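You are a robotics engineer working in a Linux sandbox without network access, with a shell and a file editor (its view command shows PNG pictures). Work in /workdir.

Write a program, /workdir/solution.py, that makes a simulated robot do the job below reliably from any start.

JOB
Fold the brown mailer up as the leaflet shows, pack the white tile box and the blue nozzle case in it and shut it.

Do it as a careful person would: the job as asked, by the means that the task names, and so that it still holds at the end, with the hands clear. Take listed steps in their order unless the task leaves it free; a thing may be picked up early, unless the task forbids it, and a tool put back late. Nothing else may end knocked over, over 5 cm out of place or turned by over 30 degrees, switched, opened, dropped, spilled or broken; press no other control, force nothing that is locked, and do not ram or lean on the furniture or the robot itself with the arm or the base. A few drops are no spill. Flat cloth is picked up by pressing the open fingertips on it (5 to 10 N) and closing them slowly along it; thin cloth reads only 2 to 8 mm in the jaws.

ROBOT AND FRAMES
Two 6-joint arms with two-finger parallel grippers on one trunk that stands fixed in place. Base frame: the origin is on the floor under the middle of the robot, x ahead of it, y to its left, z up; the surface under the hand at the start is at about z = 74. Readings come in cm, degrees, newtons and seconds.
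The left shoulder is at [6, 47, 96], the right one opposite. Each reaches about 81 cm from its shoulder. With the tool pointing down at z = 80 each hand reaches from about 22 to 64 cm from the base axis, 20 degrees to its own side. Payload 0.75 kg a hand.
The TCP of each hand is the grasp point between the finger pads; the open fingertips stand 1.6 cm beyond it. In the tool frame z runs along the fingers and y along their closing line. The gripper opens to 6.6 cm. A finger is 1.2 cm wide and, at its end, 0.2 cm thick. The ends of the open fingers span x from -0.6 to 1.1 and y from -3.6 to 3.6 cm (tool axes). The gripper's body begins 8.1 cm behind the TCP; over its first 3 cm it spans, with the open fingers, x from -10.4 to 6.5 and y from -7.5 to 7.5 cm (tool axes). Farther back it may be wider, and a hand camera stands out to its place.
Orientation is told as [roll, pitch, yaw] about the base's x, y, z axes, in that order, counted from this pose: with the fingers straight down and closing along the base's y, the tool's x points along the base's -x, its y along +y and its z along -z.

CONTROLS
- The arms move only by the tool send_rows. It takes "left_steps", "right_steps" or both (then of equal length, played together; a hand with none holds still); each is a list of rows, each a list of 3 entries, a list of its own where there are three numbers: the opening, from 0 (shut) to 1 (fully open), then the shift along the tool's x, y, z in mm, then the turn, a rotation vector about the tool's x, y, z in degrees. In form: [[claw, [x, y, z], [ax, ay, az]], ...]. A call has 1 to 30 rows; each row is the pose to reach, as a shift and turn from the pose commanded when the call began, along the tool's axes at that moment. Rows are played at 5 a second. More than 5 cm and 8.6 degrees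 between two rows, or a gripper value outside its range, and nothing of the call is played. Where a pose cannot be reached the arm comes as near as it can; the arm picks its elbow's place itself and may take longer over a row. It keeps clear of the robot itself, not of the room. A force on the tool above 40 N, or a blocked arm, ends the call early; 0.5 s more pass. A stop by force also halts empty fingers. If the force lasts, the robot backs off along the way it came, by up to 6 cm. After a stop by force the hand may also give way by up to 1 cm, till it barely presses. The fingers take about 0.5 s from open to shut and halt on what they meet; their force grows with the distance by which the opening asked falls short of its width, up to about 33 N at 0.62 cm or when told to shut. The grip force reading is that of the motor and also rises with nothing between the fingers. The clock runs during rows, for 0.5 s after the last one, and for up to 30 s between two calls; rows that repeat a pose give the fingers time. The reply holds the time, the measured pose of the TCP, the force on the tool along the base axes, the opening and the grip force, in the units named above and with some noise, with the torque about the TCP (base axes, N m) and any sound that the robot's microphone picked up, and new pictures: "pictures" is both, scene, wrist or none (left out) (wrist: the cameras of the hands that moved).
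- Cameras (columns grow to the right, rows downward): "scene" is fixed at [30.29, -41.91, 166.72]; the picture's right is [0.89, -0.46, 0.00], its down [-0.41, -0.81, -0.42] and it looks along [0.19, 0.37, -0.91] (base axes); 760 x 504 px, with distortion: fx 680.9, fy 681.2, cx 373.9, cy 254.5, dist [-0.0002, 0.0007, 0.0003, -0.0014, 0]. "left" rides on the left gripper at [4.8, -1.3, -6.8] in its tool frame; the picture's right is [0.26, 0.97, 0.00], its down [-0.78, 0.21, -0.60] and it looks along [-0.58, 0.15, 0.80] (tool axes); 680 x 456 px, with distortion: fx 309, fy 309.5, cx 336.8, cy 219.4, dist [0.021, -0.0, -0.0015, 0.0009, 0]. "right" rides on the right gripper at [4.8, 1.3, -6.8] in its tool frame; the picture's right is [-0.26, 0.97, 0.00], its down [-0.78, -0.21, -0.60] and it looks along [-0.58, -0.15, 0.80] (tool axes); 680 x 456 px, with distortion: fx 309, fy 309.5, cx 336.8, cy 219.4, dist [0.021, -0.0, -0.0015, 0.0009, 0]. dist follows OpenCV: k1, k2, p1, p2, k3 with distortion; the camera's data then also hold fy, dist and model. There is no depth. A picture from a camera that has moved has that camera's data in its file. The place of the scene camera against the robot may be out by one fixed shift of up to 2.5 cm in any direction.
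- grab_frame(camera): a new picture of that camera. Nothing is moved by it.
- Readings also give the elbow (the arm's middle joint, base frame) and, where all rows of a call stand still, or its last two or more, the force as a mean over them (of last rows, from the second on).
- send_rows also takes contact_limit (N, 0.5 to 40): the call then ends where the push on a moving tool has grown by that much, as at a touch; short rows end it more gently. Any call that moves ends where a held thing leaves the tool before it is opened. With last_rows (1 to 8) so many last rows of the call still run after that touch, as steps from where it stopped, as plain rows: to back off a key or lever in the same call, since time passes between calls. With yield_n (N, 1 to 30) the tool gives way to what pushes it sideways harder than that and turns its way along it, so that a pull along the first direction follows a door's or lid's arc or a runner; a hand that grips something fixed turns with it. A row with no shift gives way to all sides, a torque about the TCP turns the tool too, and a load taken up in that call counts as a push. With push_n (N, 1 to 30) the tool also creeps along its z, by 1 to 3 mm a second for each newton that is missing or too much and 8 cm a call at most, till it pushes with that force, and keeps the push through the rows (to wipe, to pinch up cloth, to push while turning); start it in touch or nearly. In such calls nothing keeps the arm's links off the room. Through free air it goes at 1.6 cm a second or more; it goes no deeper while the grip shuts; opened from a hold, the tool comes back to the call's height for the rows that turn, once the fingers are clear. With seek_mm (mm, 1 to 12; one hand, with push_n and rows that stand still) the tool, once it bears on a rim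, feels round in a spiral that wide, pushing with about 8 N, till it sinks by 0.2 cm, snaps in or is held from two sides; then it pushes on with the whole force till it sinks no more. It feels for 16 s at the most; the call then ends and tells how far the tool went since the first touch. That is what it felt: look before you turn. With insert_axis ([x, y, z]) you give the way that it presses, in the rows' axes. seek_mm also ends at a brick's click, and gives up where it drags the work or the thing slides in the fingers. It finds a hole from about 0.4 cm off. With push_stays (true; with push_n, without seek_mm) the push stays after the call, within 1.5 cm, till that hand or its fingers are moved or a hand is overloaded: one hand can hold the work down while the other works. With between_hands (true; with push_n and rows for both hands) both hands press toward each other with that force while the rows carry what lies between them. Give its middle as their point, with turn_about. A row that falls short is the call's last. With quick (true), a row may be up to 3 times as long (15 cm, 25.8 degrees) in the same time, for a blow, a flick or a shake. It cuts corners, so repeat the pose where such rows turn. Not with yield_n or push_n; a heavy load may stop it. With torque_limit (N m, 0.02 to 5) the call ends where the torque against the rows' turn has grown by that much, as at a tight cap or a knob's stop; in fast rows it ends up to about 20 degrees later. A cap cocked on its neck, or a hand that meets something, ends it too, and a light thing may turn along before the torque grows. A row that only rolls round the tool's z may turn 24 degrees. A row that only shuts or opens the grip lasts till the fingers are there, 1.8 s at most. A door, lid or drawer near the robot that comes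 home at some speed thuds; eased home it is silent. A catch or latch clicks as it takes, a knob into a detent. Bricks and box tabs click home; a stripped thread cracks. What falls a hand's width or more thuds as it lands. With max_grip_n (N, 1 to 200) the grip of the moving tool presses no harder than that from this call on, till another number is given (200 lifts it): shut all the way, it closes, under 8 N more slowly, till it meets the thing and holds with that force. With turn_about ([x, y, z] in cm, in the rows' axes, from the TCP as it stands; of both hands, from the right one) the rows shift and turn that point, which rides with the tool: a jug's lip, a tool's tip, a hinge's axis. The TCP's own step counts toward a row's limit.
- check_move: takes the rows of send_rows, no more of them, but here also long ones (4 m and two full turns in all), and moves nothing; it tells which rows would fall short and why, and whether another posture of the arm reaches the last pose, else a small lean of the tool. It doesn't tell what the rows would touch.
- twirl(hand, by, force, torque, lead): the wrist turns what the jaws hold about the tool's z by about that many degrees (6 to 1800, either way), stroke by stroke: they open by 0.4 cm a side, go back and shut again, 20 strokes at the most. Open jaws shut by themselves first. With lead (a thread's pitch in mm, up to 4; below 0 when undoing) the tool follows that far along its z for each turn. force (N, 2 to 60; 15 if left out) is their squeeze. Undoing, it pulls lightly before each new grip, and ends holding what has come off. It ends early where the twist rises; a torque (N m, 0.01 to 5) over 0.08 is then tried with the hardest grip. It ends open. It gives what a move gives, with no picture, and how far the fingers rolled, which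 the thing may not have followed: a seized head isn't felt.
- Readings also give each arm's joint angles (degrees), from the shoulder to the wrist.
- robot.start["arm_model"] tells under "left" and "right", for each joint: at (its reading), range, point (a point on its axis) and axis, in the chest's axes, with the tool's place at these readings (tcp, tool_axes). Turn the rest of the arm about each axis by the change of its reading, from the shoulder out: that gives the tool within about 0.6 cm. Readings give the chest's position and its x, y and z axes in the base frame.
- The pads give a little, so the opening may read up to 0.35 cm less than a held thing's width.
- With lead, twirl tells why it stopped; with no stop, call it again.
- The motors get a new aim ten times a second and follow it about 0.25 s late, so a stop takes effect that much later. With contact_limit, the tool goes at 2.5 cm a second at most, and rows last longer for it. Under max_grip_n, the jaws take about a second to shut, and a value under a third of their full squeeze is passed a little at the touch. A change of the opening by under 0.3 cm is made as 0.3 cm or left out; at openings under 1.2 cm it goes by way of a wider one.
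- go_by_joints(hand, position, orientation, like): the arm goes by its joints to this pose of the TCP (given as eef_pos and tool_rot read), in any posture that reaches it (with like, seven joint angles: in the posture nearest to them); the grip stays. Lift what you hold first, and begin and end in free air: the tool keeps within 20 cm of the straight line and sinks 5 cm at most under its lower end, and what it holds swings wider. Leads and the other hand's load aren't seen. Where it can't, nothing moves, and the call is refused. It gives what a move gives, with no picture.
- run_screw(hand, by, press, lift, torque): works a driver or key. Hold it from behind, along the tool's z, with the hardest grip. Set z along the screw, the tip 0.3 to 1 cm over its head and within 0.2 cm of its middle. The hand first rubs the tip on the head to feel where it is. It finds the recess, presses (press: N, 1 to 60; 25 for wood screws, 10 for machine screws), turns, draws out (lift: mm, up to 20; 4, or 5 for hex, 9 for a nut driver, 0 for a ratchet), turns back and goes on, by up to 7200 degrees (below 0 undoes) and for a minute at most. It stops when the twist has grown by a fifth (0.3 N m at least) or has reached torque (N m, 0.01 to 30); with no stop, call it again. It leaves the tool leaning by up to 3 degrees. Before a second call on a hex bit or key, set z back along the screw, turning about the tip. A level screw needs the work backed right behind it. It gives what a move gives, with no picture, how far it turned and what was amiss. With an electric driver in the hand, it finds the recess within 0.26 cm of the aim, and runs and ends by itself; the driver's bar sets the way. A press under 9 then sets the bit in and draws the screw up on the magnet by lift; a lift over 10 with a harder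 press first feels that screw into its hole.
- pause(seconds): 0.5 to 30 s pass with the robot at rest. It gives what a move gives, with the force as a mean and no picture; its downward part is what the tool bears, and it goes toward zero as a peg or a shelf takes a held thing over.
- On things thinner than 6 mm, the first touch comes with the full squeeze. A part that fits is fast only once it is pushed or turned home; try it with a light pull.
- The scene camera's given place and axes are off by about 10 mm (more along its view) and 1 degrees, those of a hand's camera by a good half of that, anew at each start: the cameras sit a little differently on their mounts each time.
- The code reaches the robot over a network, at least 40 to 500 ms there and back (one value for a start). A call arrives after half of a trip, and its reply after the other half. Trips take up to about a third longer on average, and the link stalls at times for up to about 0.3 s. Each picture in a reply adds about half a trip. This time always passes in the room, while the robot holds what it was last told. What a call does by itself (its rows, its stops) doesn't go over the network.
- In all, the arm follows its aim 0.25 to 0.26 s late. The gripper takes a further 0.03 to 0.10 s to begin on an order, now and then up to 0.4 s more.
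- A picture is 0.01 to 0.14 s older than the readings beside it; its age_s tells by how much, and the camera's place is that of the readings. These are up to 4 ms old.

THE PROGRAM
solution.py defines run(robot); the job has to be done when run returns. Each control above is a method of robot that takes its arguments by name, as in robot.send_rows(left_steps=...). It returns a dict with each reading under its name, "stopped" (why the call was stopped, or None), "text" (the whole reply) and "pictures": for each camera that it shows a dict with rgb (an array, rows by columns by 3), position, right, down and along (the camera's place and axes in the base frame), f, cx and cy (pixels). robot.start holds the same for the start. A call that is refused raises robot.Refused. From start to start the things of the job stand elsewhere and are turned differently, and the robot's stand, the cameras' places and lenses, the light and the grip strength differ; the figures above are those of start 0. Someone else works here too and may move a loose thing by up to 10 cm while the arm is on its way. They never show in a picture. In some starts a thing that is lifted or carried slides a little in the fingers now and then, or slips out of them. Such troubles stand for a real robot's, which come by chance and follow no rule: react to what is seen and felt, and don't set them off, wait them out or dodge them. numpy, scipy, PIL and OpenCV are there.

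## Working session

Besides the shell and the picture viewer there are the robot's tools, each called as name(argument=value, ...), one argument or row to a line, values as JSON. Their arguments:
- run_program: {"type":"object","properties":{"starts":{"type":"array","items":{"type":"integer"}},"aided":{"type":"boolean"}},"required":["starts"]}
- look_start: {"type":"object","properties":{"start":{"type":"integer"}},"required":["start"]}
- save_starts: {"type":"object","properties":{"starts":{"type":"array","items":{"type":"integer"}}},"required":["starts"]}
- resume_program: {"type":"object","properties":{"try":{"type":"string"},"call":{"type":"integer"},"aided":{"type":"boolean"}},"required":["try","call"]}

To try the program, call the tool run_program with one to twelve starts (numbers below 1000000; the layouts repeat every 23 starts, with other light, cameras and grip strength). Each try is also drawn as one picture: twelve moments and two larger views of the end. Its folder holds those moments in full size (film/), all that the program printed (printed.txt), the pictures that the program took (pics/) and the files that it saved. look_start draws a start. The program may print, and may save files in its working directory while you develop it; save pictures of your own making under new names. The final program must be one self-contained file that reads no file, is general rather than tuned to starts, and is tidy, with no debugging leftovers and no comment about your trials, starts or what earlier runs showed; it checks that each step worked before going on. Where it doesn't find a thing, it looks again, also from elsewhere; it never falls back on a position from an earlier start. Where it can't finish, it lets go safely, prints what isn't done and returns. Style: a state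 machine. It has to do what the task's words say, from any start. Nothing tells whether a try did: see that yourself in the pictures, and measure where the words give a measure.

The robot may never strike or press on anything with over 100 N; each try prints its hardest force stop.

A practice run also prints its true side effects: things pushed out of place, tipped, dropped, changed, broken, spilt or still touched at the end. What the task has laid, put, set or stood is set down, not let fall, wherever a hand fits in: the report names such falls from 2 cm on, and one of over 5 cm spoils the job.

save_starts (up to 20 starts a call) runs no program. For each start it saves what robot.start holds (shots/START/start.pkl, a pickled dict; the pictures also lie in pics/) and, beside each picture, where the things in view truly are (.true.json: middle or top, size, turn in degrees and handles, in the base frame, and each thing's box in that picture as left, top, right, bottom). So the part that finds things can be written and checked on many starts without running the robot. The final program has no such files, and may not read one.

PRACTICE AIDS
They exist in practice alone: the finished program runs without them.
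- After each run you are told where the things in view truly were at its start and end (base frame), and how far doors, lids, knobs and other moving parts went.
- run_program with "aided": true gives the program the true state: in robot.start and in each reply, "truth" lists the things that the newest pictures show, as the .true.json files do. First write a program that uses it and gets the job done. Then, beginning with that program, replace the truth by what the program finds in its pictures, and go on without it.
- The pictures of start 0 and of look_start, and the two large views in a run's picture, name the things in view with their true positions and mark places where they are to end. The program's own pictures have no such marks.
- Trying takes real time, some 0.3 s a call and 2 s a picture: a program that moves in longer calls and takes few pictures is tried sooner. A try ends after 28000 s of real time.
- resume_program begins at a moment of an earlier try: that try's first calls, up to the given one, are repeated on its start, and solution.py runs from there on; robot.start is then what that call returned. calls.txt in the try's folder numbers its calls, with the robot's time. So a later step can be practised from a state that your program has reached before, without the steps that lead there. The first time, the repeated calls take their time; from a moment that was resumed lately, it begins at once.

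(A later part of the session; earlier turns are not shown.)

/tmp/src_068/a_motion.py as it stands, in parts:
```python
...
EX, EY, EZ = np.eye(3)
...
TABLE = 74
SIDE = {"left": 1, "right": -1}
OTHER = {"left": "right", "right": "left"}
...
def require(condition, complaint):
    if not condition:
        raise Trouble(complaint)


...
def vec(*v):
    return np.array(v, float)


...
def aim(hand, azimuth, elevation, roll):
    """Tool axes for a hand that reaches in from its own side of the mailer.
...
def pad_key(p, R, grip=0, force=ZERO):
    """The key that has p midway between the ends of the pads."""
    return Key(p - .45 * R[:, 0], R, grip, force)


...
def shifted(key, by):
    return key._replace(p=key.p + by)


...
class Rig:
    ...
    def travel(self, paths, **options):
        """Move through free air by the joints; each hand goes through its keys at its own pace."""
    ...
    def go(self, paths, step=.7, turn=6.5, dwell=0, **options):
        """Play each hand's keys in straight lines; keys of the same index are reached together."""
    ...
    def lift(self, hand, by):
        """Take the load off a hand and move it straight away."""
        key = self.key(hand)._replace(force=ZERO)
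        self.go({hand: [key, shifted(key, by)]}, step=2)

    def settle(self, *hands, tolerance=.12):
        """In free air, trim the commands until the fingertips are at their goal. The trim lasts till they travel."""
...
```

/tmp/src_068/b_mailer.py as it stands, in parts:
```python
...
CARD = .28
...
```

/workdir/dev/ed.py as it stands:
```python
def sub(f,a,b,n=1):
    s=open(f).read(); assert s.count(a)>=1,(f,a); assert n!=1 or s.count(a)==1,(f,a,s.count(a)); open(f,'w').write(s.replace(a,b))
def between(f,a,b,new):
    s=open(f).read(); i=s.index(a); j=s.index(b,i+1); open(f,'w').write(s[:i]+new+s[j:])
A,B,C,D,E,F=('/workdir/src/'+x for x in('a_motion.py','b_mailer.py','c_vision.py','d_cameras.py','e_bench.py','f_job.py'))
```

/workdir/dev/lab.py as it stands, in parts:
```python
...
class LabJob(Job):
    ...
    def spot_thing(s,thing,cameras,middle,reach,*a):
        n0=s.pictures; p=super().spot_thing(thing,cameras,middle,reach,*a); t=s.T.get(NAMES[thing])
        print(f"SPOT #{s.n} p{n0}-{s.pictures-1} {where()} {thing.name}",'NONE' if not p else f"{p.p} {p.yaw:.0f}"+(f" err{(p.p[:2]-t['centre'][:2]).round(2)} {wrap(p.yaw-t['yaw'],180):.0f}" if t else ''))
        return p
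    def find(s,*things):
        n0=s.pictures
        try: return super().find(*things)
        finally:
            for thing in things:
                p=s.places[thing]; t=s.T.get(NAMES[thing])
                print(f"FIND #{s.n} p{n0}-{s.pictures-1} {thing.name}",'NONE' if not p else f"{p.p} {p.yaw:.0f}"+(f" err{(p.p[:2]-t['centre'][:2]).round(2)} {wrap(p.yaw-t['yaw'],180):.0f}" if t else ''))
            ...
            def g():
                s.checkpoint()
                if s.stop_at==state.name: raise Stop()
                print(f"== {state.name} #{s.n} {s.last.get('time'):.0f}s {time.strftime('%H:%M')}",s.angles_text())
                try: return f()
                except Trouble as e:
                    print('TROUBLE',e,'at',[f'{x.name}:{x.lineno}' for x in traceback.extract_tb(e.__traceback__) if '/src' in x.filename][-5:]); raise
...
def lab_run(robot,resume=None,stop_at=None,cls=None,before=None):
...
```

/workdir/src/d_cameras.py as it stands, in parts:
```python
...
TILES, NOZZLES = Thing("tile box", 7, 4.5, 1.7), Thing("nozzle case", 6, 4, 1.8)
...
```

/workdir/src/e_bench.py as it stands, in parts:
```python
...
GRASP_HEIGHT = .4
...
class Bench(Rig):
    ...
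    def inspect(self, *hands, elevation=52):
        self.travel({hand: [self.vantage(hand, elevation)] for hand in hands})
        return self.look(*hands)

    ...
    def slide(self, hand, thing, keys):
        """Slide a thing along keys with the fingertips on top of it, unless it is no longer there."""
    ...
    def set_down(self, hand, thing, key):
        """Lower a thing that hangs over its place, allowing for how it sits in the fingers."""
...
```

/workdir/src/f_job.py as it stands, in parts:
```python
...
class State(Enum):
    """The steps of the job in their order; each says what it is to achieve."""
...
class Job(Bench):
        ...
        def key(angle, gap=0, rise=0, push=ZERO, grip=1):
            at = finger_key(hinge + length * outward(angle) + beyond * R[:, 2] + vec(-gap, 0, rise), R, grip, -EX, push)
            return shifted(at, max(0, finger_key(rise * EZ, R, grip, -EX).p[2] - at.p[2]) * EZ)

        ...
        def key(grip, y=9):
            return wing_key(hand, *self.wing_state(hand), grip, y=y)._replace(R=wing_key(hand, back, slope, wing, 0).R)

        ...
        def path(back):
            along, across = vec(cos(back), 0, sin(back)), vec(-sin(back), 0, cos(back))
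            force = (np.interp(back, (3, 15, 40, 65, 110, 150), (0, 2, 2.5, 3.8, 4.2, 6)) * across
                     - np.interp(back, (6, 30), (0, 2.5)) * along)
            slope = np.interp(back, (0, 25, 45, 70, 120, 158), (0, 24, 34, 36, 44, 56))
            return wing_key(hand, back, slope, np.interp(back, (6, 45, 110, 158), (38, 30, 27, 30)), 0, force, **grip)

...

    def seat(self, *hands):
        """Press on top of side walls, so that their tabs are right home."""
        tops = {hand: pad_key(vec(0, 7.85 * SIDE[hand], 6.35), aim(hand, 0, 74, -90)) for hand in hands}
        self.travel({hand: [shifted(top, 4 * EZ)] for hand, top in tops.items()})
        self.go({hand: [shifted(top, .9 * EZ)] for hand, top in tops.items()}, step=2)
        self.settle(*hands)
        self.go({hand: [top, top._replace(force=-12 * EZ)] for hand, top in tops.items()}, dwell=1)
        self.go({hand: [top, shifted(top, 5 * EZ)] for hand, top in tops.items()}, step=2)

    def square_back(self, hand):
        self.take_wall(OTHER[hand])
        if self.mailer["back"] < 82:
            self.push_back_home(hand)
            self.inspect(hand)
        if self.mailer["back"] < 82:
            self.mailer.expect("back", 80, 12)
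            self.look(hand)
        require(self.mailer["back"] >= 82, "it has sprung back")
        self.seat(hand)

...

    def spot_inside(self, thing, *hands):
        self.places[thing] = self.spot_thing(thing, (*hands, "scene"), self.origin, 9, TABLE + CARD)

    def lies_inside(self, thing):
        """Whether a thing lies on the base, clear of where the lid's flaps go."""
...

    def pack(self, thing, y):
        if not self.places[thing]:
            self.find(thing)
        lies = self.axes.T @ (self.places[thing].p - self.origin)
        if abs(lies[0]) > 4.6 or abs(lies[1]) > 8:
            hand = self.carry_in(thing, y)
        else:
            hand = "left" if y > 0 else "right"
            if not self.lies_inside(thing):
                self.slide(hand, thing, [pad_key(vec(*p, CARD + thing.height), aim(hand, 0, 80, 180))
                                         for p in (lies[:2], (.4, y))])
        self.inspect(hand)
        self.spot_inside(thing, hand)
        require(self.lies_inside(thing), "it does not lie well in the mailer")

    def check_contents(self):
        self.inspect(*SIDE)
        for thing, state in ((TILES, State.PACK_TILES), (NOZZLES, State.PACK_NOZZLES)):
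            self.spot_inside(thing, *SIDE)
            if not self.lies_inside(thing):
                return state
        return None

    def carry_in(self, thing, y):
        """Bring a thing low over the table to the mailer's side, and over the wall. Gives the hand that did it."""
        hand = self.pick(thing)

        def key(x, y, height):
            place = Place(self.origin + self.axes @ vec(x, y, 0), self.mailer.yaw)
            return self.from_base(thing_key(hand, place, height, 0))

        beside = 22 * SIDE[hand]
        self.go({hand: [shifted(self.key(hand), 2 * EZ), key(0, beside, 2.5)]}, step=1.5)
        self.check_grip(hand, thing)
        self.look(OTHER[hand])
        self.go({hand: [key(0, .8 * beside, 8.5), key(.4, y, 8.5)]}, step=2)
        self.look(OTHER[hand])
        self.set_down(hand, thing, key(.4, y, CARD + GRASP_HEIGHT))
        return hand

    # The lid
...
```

```bash
cd /workdir && python3 - <<'EOF'
import sys; sys.path.insert(0,'dev')
from ed import *
between(F,'    def seat(self, *hands):','    def square_back','''    def bear_on_sides(self, hands, elevation):
        """Press on top of side walls with the shut fingertips. Gives the keys at which they touch."""
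        tops = {hand: pad_key(vec(0, 7.85 * SIDE[hand], 6.35), aim(hand, 0, elevation, -90)) for hand in hands}
        self.travel({hand: [shifted(top, 4 * EZ)] for hand, top in tops.items()})
        self.go({hand: [shifted(top, .9 * EZ)] for hand, top in tops.items()}, step=2)
        self.settle(*hands)
        self.go({hand: [top, top._replace(force=-12 * EZ)] for hand, top in tops.items()}, dwell=1)
        return tops

    def seat(self, *hands):
        """Press side walls down, so that their tabs are right home."""
        self.go({hand: [top, shifted(top, 5 * EZ)] for hand, top in self.bear_on_sides(hands, 74).items()}, step=2)

''')
between(F,'    def pack(self, thing, y):','    def check_contents','''    def pack(self, thing, y):
        if not self.places[thing]:
            self.find(thing)
        hand = "left" if y > 0 else "right"
        lies = self.axes.T @ (self.places[thing].p - self.origin)
        if abs(lies[0]) > 4.6 or abs(lies[1]) > 8:
            self.carry_in(thing, y)
        elif not self.lies_inside(thing):
            self.bear_on_sides([OTHER[hand]], 62)
            self.slide(hand, thing, [pad_key(vec(*p, CARD + thing.height), aim(hand, 0, 80, 180))
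                                     for p in (lies[:2], (.4, y))])
            self.lift(OTHER[hand], 5 * EZ)
        self.inspect(*SIDE)
        self.spot_inside(thing)
        require(self.lies_inside(thing), "it does not lie well in the mailer")

''')
between(F,'    def check_contents(self):','    def carry_in','''    def check_contents(self):
        """Packing one thing may have moved the other."""
        for thing, state in ((TILES, State.PACK_TILES), (NOZZLES, State.PACK_NOZZLES)):
            self.spot_inside(thing)
            if not self.lies_inside(thing):
                return state
        return None

''')
sub(F,'''    def spot_inside(self, thing, *hands):
        self.places[thing] = self.spot_thing(thing, (*hands, "scene"), self.origin, 9, TABLE + CARD)
''','''    def spot_inside(self, thing):
        self.places[thing] = self.spot_thing(thing, (*SIDE, "scene"), self.origin, 9, TABLE + CARD)
''')
sub(F,'''"""Bring a thing low over the table to the mailer's side, and over the wall. Gives the hand that did it."""''','''"""Bring a thing low over the table to the mailer's side, and over the wall."""''')
sub(F,'''        self.set_down(hand, thing, key(.4, y, CARD + GRASP_HEIGHT))
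        return hand
''','''        self.set_down(hand, thing, key(.4, y, CARD + GRASP_HEIGHT))
''')
EOF
cat > solution.py <<'EOF'
import sys; sys.path.insert(0,'/workdir/dev')
from lab import *
def before(g):
    g.inspect('left','right')
    for thing,hand,to in((TILES,'left',(.4,5.0)),(NOZZLES,'right',(-1.2,-5.2))):
        g.spot_inside(thing)
        lies=g.axes.T@(g.places[thing].p-g.origin)
        g.bear_on_sides([OTHER[hand]],62)
        g.slide(hand,thing,[pad_key(vec(*p,CARD+thing.height),aim(hand,0,80,180)) for p in(lies[:2],to)])
        g.lift(OTHER[hand],5*EZ)
        g.inspect(*SIDE); g.spot_inside(thing)
    g.state=State.CHECK_CONTENTS; g.stop_at='RIGHT_WING'
def run(robot): lab_run(robot,resume=('070_start119',347),before=before)
EOF
```

```text
(no output)
```

resume_program(
  try="070_start119",
  call=347,
  aided=true,
)

```text
start 119: the program ran to its end; ended at 713 s after 76 calls; force stops 0; side effects: none; picture: runs/077_start119/film.png
truly, at the start (base frame, cm): brown mailer middle [38.1, -17.0, 74.1], turned -98.0 degrees; white tile box middle [50.1, 10.6, 74.8], turned -98.0 degrees; brown mailer inside top [38.5, -17.1, 74.3], turned -98.0 degrees; blue nozzle case middle [51.2, -37.6, 74.9], turned -77.0 degrees; brown mailer right inner wall middle [35.5, -34.9, 74.1], turned to -0.0 degrees (shut 90.0, open 0.0); brown mailer right wall top middle [35.9, -31.6, 74.1], turned to -0.0 degrees (shut 90.0, open 0.0); brown mailer right outer wall middle [36.4, -28.3, 74.1], turned to -0.0 degrees (shut 90.0, open 0.0); brown mailer right back ear middle [44.1, -28.0, 74.1], turned to 0.0 degrees (shut 90.0, open 0.0); brown mailer left inner wall middle [40.8, 0.9, 74.1], turned to -0.0 degrees (shut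 90.0, open 0.0); brown mailer left wall top middle [40.3, -2.4, 74.1], turned to -0.0 degrees (shut 90.0, open 0.0); brown mailer left front ear middle [32.2, -6.0, 74.1], turned to -0.0 degrees (shut 90.0, open 0.0); brown mailer left outer wall middle [39.8, -5.7, 74.1], turned to -0.0 degrees (shut 90.0, open 0.0); brown mailer right lid wing middle [51.8, -28.6, 74.1], turned to 0.0 degrees (shut 90.0, open 0.0); brown mailer right front ear middle [29.2, -25.8, 74.1], turned to -0.0 degrees (shut 90.0, open 0.0); brown mailer left back ear middle [47.1, -8.2, 74.1], turned to 0.0 degrees (shut 90.0, open 0.0); brown mailer back wall middle [45.8, -18.2, 74.1], turned to -0.0 degrees (shut 90.0, open 0.0)
truly, at the end (base frame, cm): brown mailer middle [36.4, -1.5, 74.1], turned -89.0 degrees; white tile box middle [37.0, 1.3, 75.1], turned -9.0 degrees; brown mailer inside top [36.8, -1.5, 74.3], turned -89.0 degrees; blue nozzle case middle [37.0, -4.4, 75.2], turned -176.0 degrees; brown mailer left lid wing middle [43.7, 7.9, 83.8], turned to 16.9 degrees (shut 90.0, open 0.0); brown mailer right lid wing middle [44.4, -10.8, 83.4], turned to 1.2 degrees (shut 90.0, open 0.0); brown mailer right wall top middle [36.5, -9.5, 80.2], turned to 94.1 degrees (shut 90.0, open 0.0); brown mailer left wall top middle [36.3, 6.5, 80.3], turned to 82.6 degrees (shut 90.0, open 0.0); brown mailer tuck flap middle [49.5, -1.3, 88.4], turned to 0.0 degrees (shut 90.0, open 0.0); brown mailer right back ear middle [39.2, -9.5, 77.1], turned to 89.4 degrees (shut 90.0, open 0.0); brown mailer right outer wall middle [36.5, -9.8, 77.2], turned to 89.6 degrees (shut 90.0, open 0.0); brown mailer left back ear middle [39.0, 6.6, 77.1], turned to 89.4 degrees (shut 90.0, open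 0.0); brown mailer lid middle [44.4, -1.4, 83.4], turned to -45.3 degrees (shut 90.0, open 0.0); brown mailer right inner wall middle [36.5, -9.1, 77.2], turned to 85.2 degrees (shut 90.0, open 0.0); brown mailer left outer wall middle [36.3, 6.9, 77.2], turned to 89.6 degrees (shut 90.0, open 0.0); brown mailer left inner wall middle [36.3, 6.2, 77.4], turned to 96.7 degrees (shut 90.0, open 0.0)
truly, parts that move: brown mailer right inner wall turns from 90 (shut) to 0 (open) degrees: -0 at the start, -0 to 88.9 on the way, 85.2 at the end; brown mailer right wall top turns from 90 (shut) to 0 (open) degrees: -0 at the start, -0 to 95.1 on the way, 94.1 at the end; brown mailer right outer wall turns from 90 (shut) to 0 (open) degrees: -0 at the start, -0 to 89.6 on the way, 89.6 at the end; brown mailer right back ear turns from 90 (shut) to 0 (open) degrees: 0 at the start, 0 to 89.4 on the way, 89.4 at the end; brown mailer left inner wall turns from 90 (shut) to 0 (open) degrees: -0 at the start, -0 to 97.5 on the way, 96.7 at the end; brown mailer left wall top turns from 90 (shut) to 0 (open) degrees: -0 at the start, -0 to 82.6 on the way, 82.6 at the end; brown mailer left front ear turns from 90 (shut) to 0 (open) degrees: -0 at the start, -0 to 89.4 on the way, 89.4 at the end; brown mailer left outer wall turns from 90 (shut) to 0 (open) degrees: -0 at the start, -0 to 89.6 on the way, 89.6 at the end
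```

```bash
cd /workdir; cat runs/077_start119/out.txt | cut -c1-200 | head -90; cat runs/077_start119/printed.txt
```

```text
 #348 595s inspect:135 |l[ 2.7 13.9 19. ] d[-0.2 -0.  -0.1] F[-10   6   0] w6.6 |r[  2.9 -14.   19.4] d[0.  0.1 0.3] F[-11  -5  -1] w6.6 |err[-0.3  0.1] 1 lI=98 lP=82 B=89? F=91? L=-45 lW=17
LOOK #351 p0 inspect:136 lr err[-0.2  0.1] 1 mis[35, 33, 32] F=91 B=90 L=-46/-45 lW=17/17 lP=90/82! lI=90/98! (0.7s)
SPOT #353 p3-4 spot_inside:586 tile box [36.99  2.35 74.28] 2 err[-0.21  0.05] -0
 #354 600s bear_on_sides:530 |r[ 0.4 -7.8 10.2] d[-0.1  0.1 -0.1] F[11  8 -4] w2.99 |err[-0.2  0.1] 1 lI=98? lP=82 B=89 F=91 L=-45 lW=17
 #355 601s bear_on_sides:531 |r[ 0.2 -7.8  7. ] d[-0.2  0.1 -0.2] F[-2 -1  3] w0.0 |err[-0.2  0.1] 1 lI=98? lP=82 B=89 F=91 L=-45 lW=17
 #356 602s bear_on_sides:532 |r[ 0.5 -7.8  7.4] d[0.1 0.1 0.1] F[ 0  2 -7] w0.0 |err[-0.2  0.1] 1 lI=98? lP=82 B=89 F=91 L=-45 lW=17
 #357 603s bear_on_sides:532 |r[ 0.4 -7.9  7.2] d[-0.  -0.1 -0. ] F[ 9  6 -6] w0.0 |err[-0.2  0.1] 1 lI=98? lP=82 B=89 F=91 L=-45 lW=17
 #358 605s bear_on_sides:533 |r[ 0.4 -8.   6.4] d[-0.1 -0.1  0.1] F[-2 -1 21] w0.0 |err[-0.2  0.1] 1 tilt1 lI=98? lP=82 B=89 F=91 L=-45 lW=17
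 #359 610s slide:242 |l[0.5 3.2 9.7] d[-0.  -0.1 -0.2] F[-7 12  3] w0.0 |err[-0.2  0.1] -0 tilt1 lI=98 lP=82 B=89? F=91? L=-45 lW=17
SPOT #360 p5-5 slide:243 tile box [36.95  2.23 74.28] 2 err[-0.25 -0.07] -0
 #361 615s slide:246 |l[0.1 4.7 2.1] d[-0.3 -0.7  0.2] F[ 10 -22  -2] w0.0 |err[-0.  0.] -0 lI=98 lP=82 B=89 F=91 L=-45 lW=17
 #362 616s slide:247 |l[0.4 5.4 9.6] d[ 0.  -0.  -0.3] F[ 1 -1 -6] w0.0 |err[-0.  0.] -1 lI=98 lP=82 B=89 F=91 L=-45 lW=17
 #363 618s  |r[ 0.4 -7.6 11.7] d[-0.1  0.3  0.4] F[ 1  1 -7] w0.0 |err[-0.  0.] -1 lI=98 lP=82 B=89 F=91 L=-45 lW=17
 #364 623s inspect:135 |l[ 2.8 14.1 18.8] d[-0.1  0.1 -0.3] F[12 -9 -2] w6.58 |r[  3.1 -14.1  19.1] d[ 0.2 -0.   0. ] F[-10  -5   0] w6.58 |err[-0.  0.] -1 lI=98 lP=82 B=89 F=91? L=-45 lW=17
LOOK #367 p6 inspect:136 lr err[-0.2  0.1] -0 mis[35, 29, 31] F=91 B=90/89 L=-46/-45 lW=17/17 lP=90/82! lI=90/98! (1.0s)
SPOT #369 p9-10 spot_inside:586 tile box [36.3   3.79 74.28] 171 err[-0.3   0.09] -0
SPOT #370 p11-11 spot_inside:586 nozzle case [36.57 -3.18 74.28] 3 err[-0.23  0.02] -0
 #371 628s bear_on_sides:530 |l[ 0.3  8.1 10.2] d[-0.2  0.2 -0.2] F[ 7 -8 -4] w3.02 |err[-0.2  0.1] -0 lI=98 lP=82 B=89 F=91 L=-45 lW=17
 #372 630s bear_on_sides:531 |l[0.4 7.9 7.1] d[-0.1  0.  -0.2] F[ 2 -1  4] w0.42 |err[-0.2  0.1] -0 lI=98 lP=82 B=89 F=91 L=-45 lW=17
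 #373 631s bear_on_sides:532 |l[0.5 7.6 7.4] d[ 0.  -0.3  0.2] F[-1  0 -8] w0.0 |err[-0.2  0.1] -0 lI=98 lP=82 B=89 F=91 L=-45 lW=17
 #374 632s bear_on_sides:532 |l[0.6 7.8 7.3] d[ 0.1 -0.1  0. ] F[ 8 -9 -6] w0.0 |err[-0.2  0.1] -0 lI=98 lP=82 B=89 F=91 L=-45 lW=17
 #375 633s bear_on_sides:532 |l[0.5 7.9 7.2] d[ 0.1  0.1 -0. ] F[  9 -10  -5] w0.0 |err[-0.2  0.1] -0 lI=98 lP=82 B=89 F=91 L=-45 lW=17
 #376 635s bear_on_sides:533 |l[0.4 8.3 6.3] d[-0.   0.5 -0. ] F[-2  1 19] w0.0 |err[-0.2  0.1] -0 tilt2 lI=98 lP=82 B=89 F=91 L=-45 lW=17
 #377 639s slide:242 |r[ 0.2 -3.  10.2] d[0.1 0.2 0.2] F[-4 -5  2] w0.0 |err[-0.2 -0. ] 1 tilt2 lI=98 lP=82 B=89? F=91? L=-45 lW=17
SPOT #378 p12-12 slide:243 nozzle case [36.48 -3.09 74.28] 3 err[-0.32  0.01] -0
 #379 644s slide:246 |r[-1.2 -5.9  2.2] d[ 0.  -0.3  0.2] F[6 8 2] w0.0 |err[-0.1  0.9] 2 lI=98 lP=82 B=89 F=91 L=-45? lW=17
 #380 646s slide:247 |r[-1.  -5.8  9.9] d[ 0.2 -0.1 -0.1] F[ 1  1 -7] w0.0 |err[-0.1  1. ] 2 lI=98 lP=82 B=89? F=91 L=-45 lW=17
 #381 648s  |l[ 0.5  7.9 11.5] d[0.  0.1 0.1] F[ 1  0 -7] w0.0 |err[-0.1  1. ] 2 lI=98 lP=82 B=89? F=91 L=-45 lW=17
 #382 652s inspect:135 |l[ 3.1 14.  19.1] d[0.2 0.  0. ] F[-10   4   0] w6.58 |r[  3.1 -14.2  19.1] d[ 0.2 -0.1 -0.1] F[ 1  1 -7] w6.58 |err[-0.1  1. ] 2 lI=98 lP=82 B=89? F=91? L=-45 lW=17
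LOOK #385 p13 inspect:136 lr err[-0.2  0.1] -0 mis[35, 24, 31] F=91 B=90 L=-46/-45 lW=17/17 lP=90/82! lI=90/98! (1.1s)
SPOT #386 p16-16 spot_inside:586 nozzle case [35.58 -5.87 74.28] 4 err[-0.22 -0.07] 0
== CHECK_CONTENTS #386 652s 04:36 lI=98 lP=82 B=89? F=91? L=-45 lW=17
SPOT #388 p17-18 spot_inside:586<check_contents:616 tile box [36.31  2.99 74.28] 168 err[-0.29  0.09] 0
== PACK_TILES #388 652s 04:36 lI=98 lP=82 B=89? F=91? L=-45 lW=17
 #389 658s bear_on_sides:530<pack:605 |r[ 0.2 -8.  10. ] d[-0.2 -0.1 -0.3] F[ 9  9 -4] w2.76 |err[-0.2  0.1] -0 lI=98? lP=82 B=89 F=91 L=-45 lW=17
 #390 660s bear_on_sides:531<pack:605 |r[ 0.4 -7.9  6.9] d[-0.1 -0.1 -0.3] F[1 0 4] w0.0 |err[-0.2  0.1] -0 lI=98? lP=82 B=89 F=91 L=-45 lW=17
 #391 661s bear_on_sides:532<pack:605 |r[ 0.5 -7.9  7.1] d[ 0.  -0.  -0.1] F[10  7 -6] w0.0 |err[-0.2  0.1] -0 lI=98? lP=82 B=89 F=91 L=-45 lW=17
 #392 662s bear_on_sides:532<pack:605 |r[ 0.4 -7.7  7.4] d[-0.   0.1  0.2] F[ 0  1 -8] w0.0 |err[-0.2  0.1] -0 lI=98? lP=82 B=89 F=91 L=-45 lW=17
 #393 663s bear_on_sides:532<pack:605 |r[ 0.4 -7.9  7.4] d[-0.1 -0.   0.1] F[ 8  6 -6] w0.0 |err[-0.2  0.1] -0 lI=98? lP=82 B=89 F=91 L=-45 lW=17
 #394 665s bear_on_sides:533<pack:605 |r[ 0.3 -8.1  6.4] d[-0.1 -0.2  0.1] F[-2  0 20] w0.0 |err[-0.2  0.1] -0 lI=98? lP=82 B=89 F=91 L=-45 lW=17
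 #395 669s slide:242<pack:606 |l[0.2 4.6 9.9] d[-0.  -0.2  0. ] F[-6 10  2] w0.0 |err[-0.2  0.1] -0 lI=98 lP=82 B=89? F=91? L=-45? lW=17
SPOT #397 p19-20 slide:243<pack:606 tile box [36.29  2.94 74.28] 169 err[-0.21  0.04] -0
 #398 674s slide:246<pack:606 |l[0.4 3.1 1.9] d[0.  0.2 0. ] F[-8 14 10] w0.0 |err[-0.2  0.1] -0 lI=97 lP=82 B=89 F=91 L=-45 lW=17?
 #399 676s slide:247<pack:606 |l[0.3 2.9 9.7] d[-0.1 -0.  -0.2] F[ 1 -2 -7] w0.0 |err[-0.2  0.1] -0 lI=97 lP=82 B=89 F=91? L=-45 lW=17
 #400 678s pack:608 |r[ 0.6 -7.7 11.5] d[0.2 0.2 0.1] F[ 2  1 -7] w0.0 |err[-0.2  0.1] -0 lI=97 lP=82 B=89 F=91? L=-45 lW=17
 #401 683s inspect:135<pack:609 |l[ 2.9 14.1 18.8] d[-0.   0.2 -0.3] F[13 -8 -3] w6.6 |r[  3.  -14.1  19.4] d[0.1 0.  0.2] F[-10  -5  -1] w6.6 |err[-0.2  0.1] -0 lI=97 lP=82 B=89? F=91? L=-45 lW=17
LOOK #404 p21 inspect:136<pack:609 lr err[-0.2  0. ] 0 mis[35, 32, 31] F=91 B=90 L=-46/-45 lW=17/17 lP=90/82! lI=90/97! (0.7s)
SPOT #406 p24-25 spot_inside:586<pack:610 tile box [36.71  1.45 74.28] 171 err[-0.29  0.15] 0
== PACK_NOZZLES #406 683s 04:37 lI=97 lP=82 B=89? F=91? L=-45 lW=17
 #407 688s bear_on_sides:530<pack:605 |l[ 0.2  7.8 10.3] d[-0.3 -0.  -0.1] F[ 8 -9 -5] w2.6 |err[-0.2  0. ] 0 lI=97 lP=82 B=89 F=91 L=-45 lW=17
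 #408 689s bear_on_sides:531<pack:605 |l[0.2 7.9 7.1] d[-0.3  0.1 -0.1] F[ 1 -1  5] w0.0 |err[-0.2  0. ] 0 lI=97 lP=82 B=89 F=91 L=-45 lW=17
 #409 690s bear_on_sides:532<pack:605 |l[0.4 7.9 7.2] d[-0.1  0.  -0.1] F[-7  8  3] w0.0 |err[-0.2  0. ] 0 lI=97 lP=82 B=89 F=91 L=-45 lW=17
 #410 691s bear_on_sides:532<pack:605 |l[0.5 7.8 7.3] d[ 0. -0.  0.] F[-7  7  1] w0.0 |err[-0.2  0. ] 0 lI=97 lP=82 B=89 F=91 L=-45 lW=17
 #411 693s bear_on_sides:533<pack:605 |l[0.6 7.9 6.4] d[0.2 0.1 0. ] F[-3  2 17] w0.0 |err[-0.2  0. ] 0 lI=97 lP=82 B=89 F=91 L=-45 lW=17
 #412 698s slide:242<pack:606 |r[-0.8 -5.1  9.7] d[-0.1 -0.2 -0.3] F[ 0 -1  4] w0.0 |err[-0.2  0. ] 0 lI=97 lP=82 B=89? F=91? L=-45? lW=17
SPOT #413 p26-26 slide:243<pack:606 nozzle case [35.53 -5.78 74.28] 4 err[-0.27  0.02] 0
 #414 702s slide:246<pack:606 |r[ 0.5 -3.4  2.1] d[ 0.1 -0.1  0.1] F[ -8 -11   8] w0.0 |err[-0.2  0. ] 0 lI=97 lP=82 B=89 F=90 L=-45 lW=17
 #415 704s slide:247<pack:606 |r[ 0.3 -3.4 10. ] d[-0.1 -0.1  0. ] F[ 0  0 -8] w0.0 |err[-0.2  0. ] 0 lI=97 lP=82 B=89 F=90? L=-45 lW=17
 #416 706s pack:608 |l[ 0.7  7.9 11.5] d[0.2 0.1 0.2] F[ 0 -1 -6] w0.0 |err[-0.2  0.1] 0 lI=97 lP=83 B=89 F=90? L=-45 lW=17
 #417 710s inspect:135<pack:609 |l[ 3.3 13.8 19.1] d[ 0.3 -0.2 -0. ] F[-7  5 -1] w6.58 |r[  3. -14.  19.] d[ 0.1  0.1 -0.1] F[11  6 -3] w6.58 |err[-0.2  0.1] 0 lI=97 lP=83 B=89? F=90? L=-45 lW=17
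LOOK #420 p27 inspect:136<pack:609 lr err[-0.2  0.1] -0 mis[35, 34, 32] F=91 B=90 L=-46/-45 lW=17/17 lP=90/83! lI=90/97! (0.6s)
SPOT #421 p30-30 spot_inside:586<pack:610 nozzle case [36.79 -4.45 74.28] 4 err[-0.21 -0.05] -0
== CHECK_CONTENTS #421 710s 04:38 lI=97 lP=83 B=89? F=90? L=-45 lW=17
SPOT #422 p31-31 spot_inside:586<check_contents:616 tile box [37.05  1.15 74.28] 173 err[ 0.05 -0.15] 2
SPOT #423 p32-32 spot_inside:586<check_contents:616 nozzle case [36.79 -4.45 74.28] 4 err[-0.21 -0.05] 0
== END #423 710.3s RIGHT_WING tries {'PACK_TILES': 2, 'PACK_NOZZLES': 2, 'RIGHT_WING': 2, 'CHECK_CONTENTS': 2} lI=97 lP=83 B=89? F=90? L=-45 lW=17 cpu 6 rss 170 04:38
```

```bash
cd /workdir && cat src/*.py > solution.py && awk 'length>120' solution.py | head; python3 -m pyflakes solution.py 2>&1 | head; timeout 500 python3 dev/dry.py NONE 3 2>&1 | cut -c1-200 | tail -40
```

```text
python3.13: No module named pyflakes
--- layout 3 blank [27.4 -4.7] -11 [array([35.5, 32.3]), array([ 32.9, -29.4])]
== SURVEY 0s calls 0 pics 0
== CLEAR 53s calls 16 pics 16
   park tile box [35.5 32.3] -> [36. 44.] left
   park nozzle case [ 32.9 -29.4] -> [ 32. -44.] right
== CENTRE 104s calls 40 pics 24
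== CALIBRATE 120s calls 44 pics 27
== FRONT 153s calls 52 pics 44
== BACK 202s calls 71 pics 49
== RIGHT_EARS 257s calls 96 pics 53
== LEFT_EARS 293s calls 109 pics 56
== LEFT_SIDE 335s calls 124 pics 59
   go rock:515<latch:517 apart 2.2 
   go rock:515<latch:522 apart 2.2 
   go rock:515<latch:522 apart 1.3 
   go latch:523<fold_side:468 apart 2.0 
   go latch:524<fold_side:468 apart 2.2 
== SQUARE 400s calls 161 pics 61
== RIGHT_SIDE 465s calls 199 pics 63
   PATH roll_side:489<fold_side:465 apart 7.6 r:tip+/rP=0.6 r:tip+/rI=-0.8 r:tip-/rP=0.8 r:tip-/rI=-0.7 r:f+/rI=-0.0 r:f-/rI=0.4
== SEAT 555s calls 246 pics 66
== PACK_TILES 582s calls 254 pics 72
== PACK_NOZZLES 623s calls 267 pics 84
   go set_down:323<carry_in:635 apart 10.6 r:tile box=0.3
== CHECK_CONTENTS 664s calls 280 pics 96
== RIGHT_WING 665s calls 280 pics 98
== LEFT_WING 719s calls 299 pics 105
== TUCK 779s calls 320 pics 112
== SHUT 828s calls 335 pics 117
   go lead_tuck_in:737<shut:755 apart 2.0 
   go lead_tuck_in:747<shut:755 apart 1.9 
   go shut:759 apart 2.3 
   go shut:759 apart 1.9 
   go shut:759 apart 1.8 
   go shut:761 apart 2.4 
The mailer is folded, packed and shut.
   end DONE t=879 workplace [36.1  0. ] 0
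```

```bash
cd /workdir && cp solution.py /tmp/final_078.py && rm -rf /tmp/src_078 && cp -r src /tmp/src_078
```

```text
(no output)
```

run_program(
  starts=[113,119,200,201,202,203,204,205,206,207,208,209],
)

```text
start 113: the program ran to its end; ended at 278 s after 194 calls; force stops 0; side effects: lab mailer front is still touched; lab mailer left dust is still touched; picture: runs/078_start113/film.png
truly, at the start (base frame, cm): brown mailer middle [38.8, -25.5, 74.1], turned -75.0 degrees; white tile box middle [54.4, 12.9, 74.8], turned -83.0 degrees; brown mailer inside top [39.2, -25.4, 74.3], turned -75.0 degrees; blue nozzle case middle [50.3, -38.6, 74.9], turned -85.0 degrees; brown mailer left inner wall middle [34.2, -8.0, 74.1], turned to -0.0 degrees (shut 90.0, open 0.0); brown mailer left wall top middle [35.1, -11.2, 74.1], turned to -0.0 degrees (shut 90.0, open 0.0); brown mailer right front ear middle [34.1, -37.1, 74.1], turned to -0.0 degrees (shut 90.0, open 0.0); brown mailer front wall middle [31.4, -27.5, 74.1], turned to 0.0 degrees (shut 90.0, open 0.0); brown mailer left outer wall middle [35.9, -14.5, 74.1], turned to -0.0 degrees (shut 90.0, open 0.0); brown mailer right outer wall middle [41.7, -36.6, 74.1], turned to -0.0 degrees (shut 90.0, open 0.0); brown mailer left front ear middle [29.0, -17.8, 74.1], turned to -0.0 degrees (shut 90.0, open 0.0); brown mailer right wall top middle [42.6, -39.8, 74.1], turned to -0.0 degrees (shut 90.0, open 0.0); brown mailer right inner wall middle [43.4, -43.0, 74.1], turned to -0.0 degrees (shut 90.0, open 0.0); brown mailer left back ear middle [43.6, -13.9, 74.1], turned to 0.0 degrees (shut 90.0, open 0.0); brown mailer right back ear middle [48.7, -33.3, 74.1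], turned to 0.0 degrees (shut 90.0, open 0.0); brown mailer back wall middle [46.3, -23.6, 74.1], turned to -0.0 degrees (shut 90.0, open 0.0)
truly, at the end (base frame, cm): brown mailer middle [21.9, 42.7, 87.4], turned -47.0 degrees; white tile box middle [53.4, 32.2, 74.8], turned -25.0 degrees; brown mailer inside top [21.8, 42.3, 87.5], turned -47.0 degrees; blue nozzle case middle [53.2, -40.0, 74.9], turned -156.0 degrees; brown mailer left lid wing middle [27.7, 35.4, 99.0], turned to -26.9 degrees (shut 90.0, open 0.0); brown mailer left back ear middle [22.1, 37.2, 98.6], turned to 1.3 degrees (shut 90.0, open 0.0); brown mailer lid middle [29.3, 32.9, 90.2], turned to -72.3 degrees (shut 90.0, open 0.0); brown mailer back wall middle [23.8, 35.4, 88.9], turned to -10.1 degrees (shut 90.0, open 0.0); brown mailer tuck flap middle [36.3, 33.4, 91.3], turned to 0.9 degrees (shut 90.0, open 0.0); brown mailer left outer wall middle [20.1, 44.6, 98.5], turned to -0.2 degrees (shut 90.0, open 0.0); brown mailer left wall top middle [19.6, 45.1, 101.8], turned to 0.2 degrees (shut 90.0, open 0.0); brown mailer left inner wall middle [19.1, 45.7, 105.0], turned to 0.0 degrees (shut 90.0, open 0.0); brown mailer right lid wing middle [30.7, 31.3, 81.1], turned to 1.4 degrees (shut 90.0, open 0.0); brown mailer left front ear middle [17.7, 50.9, 95.6], turned to 0.1 degrees (shut 90.0, open 0.0); brown mailer right back ear middle [25.2, 33.9, 79.2], turned to 1.4 degrees (shut 90.0, open 0.0); brown mailer front wall middle [19.1, 49.4, 85.8], turned to 29.5 degrees (shut 90.0, open 0.0)
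truly, parts that move: brown mailer left inner wall turns from 90 (shut) to 0 (open) degrees: -0 at the start, -0.3 to -0 on the way, 0 at the end; brown mailer left wall top turns from 90 (shut) to 0 (open) degrees: -0 at the start, -0.2 to 0.2 on the way, 0.2 at the end; brown mailer right front ear turns from 90 (shut) to 0 (open) degrees: -0 at the start, -0.6 to 6.3 on the way, 6.3 at the end; brown mailer front wall turns from 90 (shut) to 0 (open) degrees: 0 at the start, 0 to 132.2 on the way, 29.5 at the end; brown mailer left outer wall turns from 90 (shut) to 0 (open) degrees: -0 at the start, -0.2 to 1.2 on the way, -0.2 at the end; brown mailer right outer wall turns from 90 (shut) to 0 (open) degrees: -0 at the start, -0.3 to 5.5 on the way, 5.5 at the end; brown mailer left front ear turns from 90 (shut) to 0 (open) degrees: -0 at the start, -0 to 0.1 on the way, 0.1 at the end; brown mailer right wall top turns from 90 (shut) to 0 (open) degrees: -0 at the start, -0.2 to 2 on the way, 2 at the end
Could not fold the back wall up: the fingers missed the card.
Could not fold the back wall up: a pose is out of the right arm's reach.
Could not fold the back wall up: a pose is out of the right arm's reach.
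Could not fold the back wall up: a pose is out of the right arm's reach.
Could not fold the back wall up: a pose is out of the right arm's reach.
Not done: fold the back wall up; fold the right ears in; fold the left ears in; fold and lock the left side wall; set the back wall upright; fold and lock the right side wall; press both side walls home; pack the tile box; pack the nozzle case; see that both things lie clear of the lid's flaps; bend the lid's right wing; bend the lid's left wing; bend the tuck flap; shut the lid.

start 119: the program ran to its end; ended at 784 s after 448 calls; force stops 0; side effects: none; picture: runs/078_start119/film.png
truly, at the start (base frame, cm): brown mailer middle [38.1, -17.0, 74.1], turned -98.0 degrees; white tile box middle [50.1, 10.6, 74.8], turned -98.0 degrees; brown mailer inside top [38.5, -17.1, 74.3], turned -98.0 degrees; blue nozzle case middle [51.2, -37.6, 74.9], turned -77.0 degrees; brown mailer right inner wall middle [35.5, -34.9, 74.1], turned to -0.0 degrees (shut 90.0, open 0.0); brown mailer right wall top middle [35.9, -31.6, 74.1], turned to -0.0 degrees (shut 90.0, open 0.0); brown mailer right outer wall middle [36.4, -28.3, 74.1], turned to -0.0 degrees (shut 90.0, open 0.0); brown mailer right back ear middle [44.1, -28.0, 74.1], turned to 0.0 degrees (shut 90.0, open 0.0); brown mailer left inner wall middle [40.8, 0.9, 74.1], turned to -0.0 degrees (shut 90.0, open 0.0); brown mailer left wall top middle [40.3, -2.4, 74.1], turned to -0.0 degrees (shut 90.0, open 0.0); brown mailer left front ear middle [32.2, -6.0, 74.1], turned to -0.0 degrees (shut 90.0, open 0.0); brown mailer left outer wall middle [39.8, -5.7, 74.1], turned to -0.0 degrees (shut 90.0, open 0.0); brown mailer right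 lid wing middle [51.8, -28.6, 74.1], turned to 0.0 degrees (shut 90.0, open 0.0); brown mailer right front ear middle [29.2, -25.8, 74.1], turned to -0.0 degrees (shut 90.0, open 0.0); brown mailer left back ear middle [47.1, -8.2, 74.1], turned to 0.0 degrees (shut 90.0, open 0.0); brown mailer back wall middle [45.8, -18.2, 74.1], turned to -0.0 degrees (shut 90.0, open 0.0)
truly, at the end (base frame, cm): brown mailer middle [36.3, 0.5, 74.1], turned -89.0 degrees; brown mailer left wall top middle [36.1, 8.6, 80.3], turned to 90.4 degrees (shut 90.0, open 0.0); brown mailer right wall top middle [36.5, -7.5, 80.2], turned to 93.9 degrees (shut 90.0, open 0.0); brown mailer left outer wall middle [36.1, 8.9, 77.2], turned to 89.5 degrees (shut 90.0, open 0.0); brown mailer left inner wall middle [36.1, 8.2, 77.3], turned to 89.0 degrees (shut 90.0, open 0.0); brown mailer left lid wing middle [36.3, 7.6, 77.8], turned to 93.2 degrees (shut 90.0, open 0.0); brown mailer right outer wall middle [36.5, -7.8, 77.2], turned to 89.6 degrees (shut 90.0, open 0.0); brown mailer right inner wall middle [36.5, -7.1, 77.2], turned to 85.4 degrees (shut 90.0, open 0.0); brown mailer right lid wing middle [36.7, -6.5, 77.8], turned to 92.7 degrees (shut 90.0, open 0.0); brown mailer lid middle [36.3, 0.5, 80.0], turned to 91.5 degrees (shut 90.0, open 0.0); brown mailer front wall middle [31.6, 0.4, 77.2], turned to 89.2 degrees (shut 90.0, open 0.0); brown mailer tuck flap middle [31.9, 0.4, 77.1], turned to 88.1 degrees (shut 90.0, open 0.0); brown mailer back wall middle [40.9, 0.7, 77.2], turned to 91.3 degrees (shut 90.0, open 0.0)
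truly, parts that move: brown mailer right inner wall turns from 90 (shut) to 0 (open) degrees: -0 at the start, -0 to 118.9 on the way, 85.4 at the end; brown mailer right wall top turns from 90 (shut) to 0 (open) degrees: -0 at the start, -0 to 99 on the way, 93.9 at the end; brown mailer right outer wall turns from 90 (shut) to 0 (open) degrees: -0 at the start, -0 to 90.4 on the way, 89.6 at the end; brown mailer right back ear turns from 90 (shut) to 0 (open) degrees: 0 at the start, -17.4 to 172 on the way, 89.4 at the end; brown mailer left inner wall turns from 90 (shut) to 0 (open) degrees: -0 at the start, -0 to 117.6 on the way, 89 at the end; brown mailer left wall top turns from 90 (shut) to 0 (open) degrees: -0 at the start, -0 to 100 on the way, 90.4 at the end; brown mailer left front ear turns from 90 (shut) to 0 (open) degrees: -0 at the start, -0 to 172 on the way, 89.4 at the end; brown mailer left outer wall turns from 90 (shut) to 0 (open) degrees: -0 at the start, -0 to 90.5 on the way, 89.5 at the end
The mailer is folded, packed and shut.

start 200: the program ran to its end; ended at 770 s after 464 calls; force stops 0; side effects: none; picture: runs/078_start200/film.png
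truly, at the start (base frame, cm): brown mailer middle [38.3, -14.0, 74.1], turned -58.0 degrees; white tile box middle [42.7, 9.1, 74.8], turned -92.0 degrees; brown mailer inside top [38.6, -13.8, 74.3], turned -58.0 degrees; blue nozzle case middle [57.6, -40.7, 74.9], turned -106.0 degrees; brown mailer left inner wall middle [28.7, 1.4, 74.1], turned to -0.0 degrees (shut 90.0, open 0.0); brown mailer left wall top middle [30.5, -1.4, 74.1], turned to -0.0 degrees (shut 90.0, open 0.0); brown mailer left back ear middle [39.4, -1.5, 74.1], turned to 0.0 degrees (shut 90.0, open 0.0); brown mailer left outer wall middle [32.3, -4.3, 74.1], turned to -0.0 degrees (shut 90.0, open 0.0); brown mailer left lid wing middle [46.2, 2.0, 74.1], turned to 0.0 degrees (shut 90.0, open 0.0); brown mailer right inner wall middle [47.8, -29.3, 74.1], turned to -0.0 degrees (shut 90.0, open 0.0); brown mailer right wall top middle [46.1, -26.5, 74.1], turned to -0.0 degrees (shut 90.0, open 0.0); brown mailer right front ear middle [37.2, -26.5, 74.1], turned to -0.0 degrees (shut 90.0, open 0.0); brown mailer left front ear middle [26.6, -9.5, 74.1], turned to -0.0 degrees (shut 90.0, open 0.0); brown mailer right outer wall middle [44.3, -23.7, 74.1], turned to -0.0 degrees (shut 90.0, open 0.0); brown mailer back wall middle [44.8, -9.9, 74.1], turned to -0.0 degrees (shut 90.0, open 0.0); brown mailer lid middle [51.2, -5.9, 74.1], turned to -0.0 degrees (shut 90.0, open 0.0)
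truly, at the end (base frame, cm): brown mailer middle [35.8, 0.1, 74.1], turned -93.0 degrees; brown mailer left wall top middle [36.3, 8.1, 80.3], turned to 79.9 degrees (shut 90.0, open 0.0); brown mailer right wall top middle [35.4, -7.9, 80.2], turned to 94.7 degrees (shut 90.0, open 0.0); brown mailer left outer wall middle [36.3, 8.4, 77.2], turned to 89.6 degrees (shut 90.0, open 0.0); brown mailer right outer wall middle [35.4, -8.3, 77.2], turned to 89.6 degrees (shut 90.0, open 0.0); brown mailer left inner wall middle [36.2, 7.7, 77.4], turned to 99.3 degrees (shut 90.0, open 0.0); brown mailer left lid wing middle [36.4, 7.2, 77.8], turned to 91.0 degrees (shut 90.0, open 0.0); brown mailer right lid wing middle [35.6, -7.1, 77.8], turned to 90.5 degrees (shut 90.0, open 0.0); brown mailer right inner wall middle [35.4, -7.6, 77.2], turned to 84.6 degrees (shut 90.0, open 0.0); brown mailer lid middle [35.8, 0.1, 80.0], turned to 91.5 degrees (shut 90.0, open 0.0); brown mailer front wall middle [31.1, 0.3, 77.2], turned to 89.2 degrees (shut 90.0, open 0.0); brown mailer tuck flap middle [31.4, 0.3, 77.1], turned to 88.1 degrees (shut 90.0, open 0.0); brown mailer back wall middle [40.4, -0.2, 77.2], turned to 91.2 degrees (shut 90.0, open 0.0)
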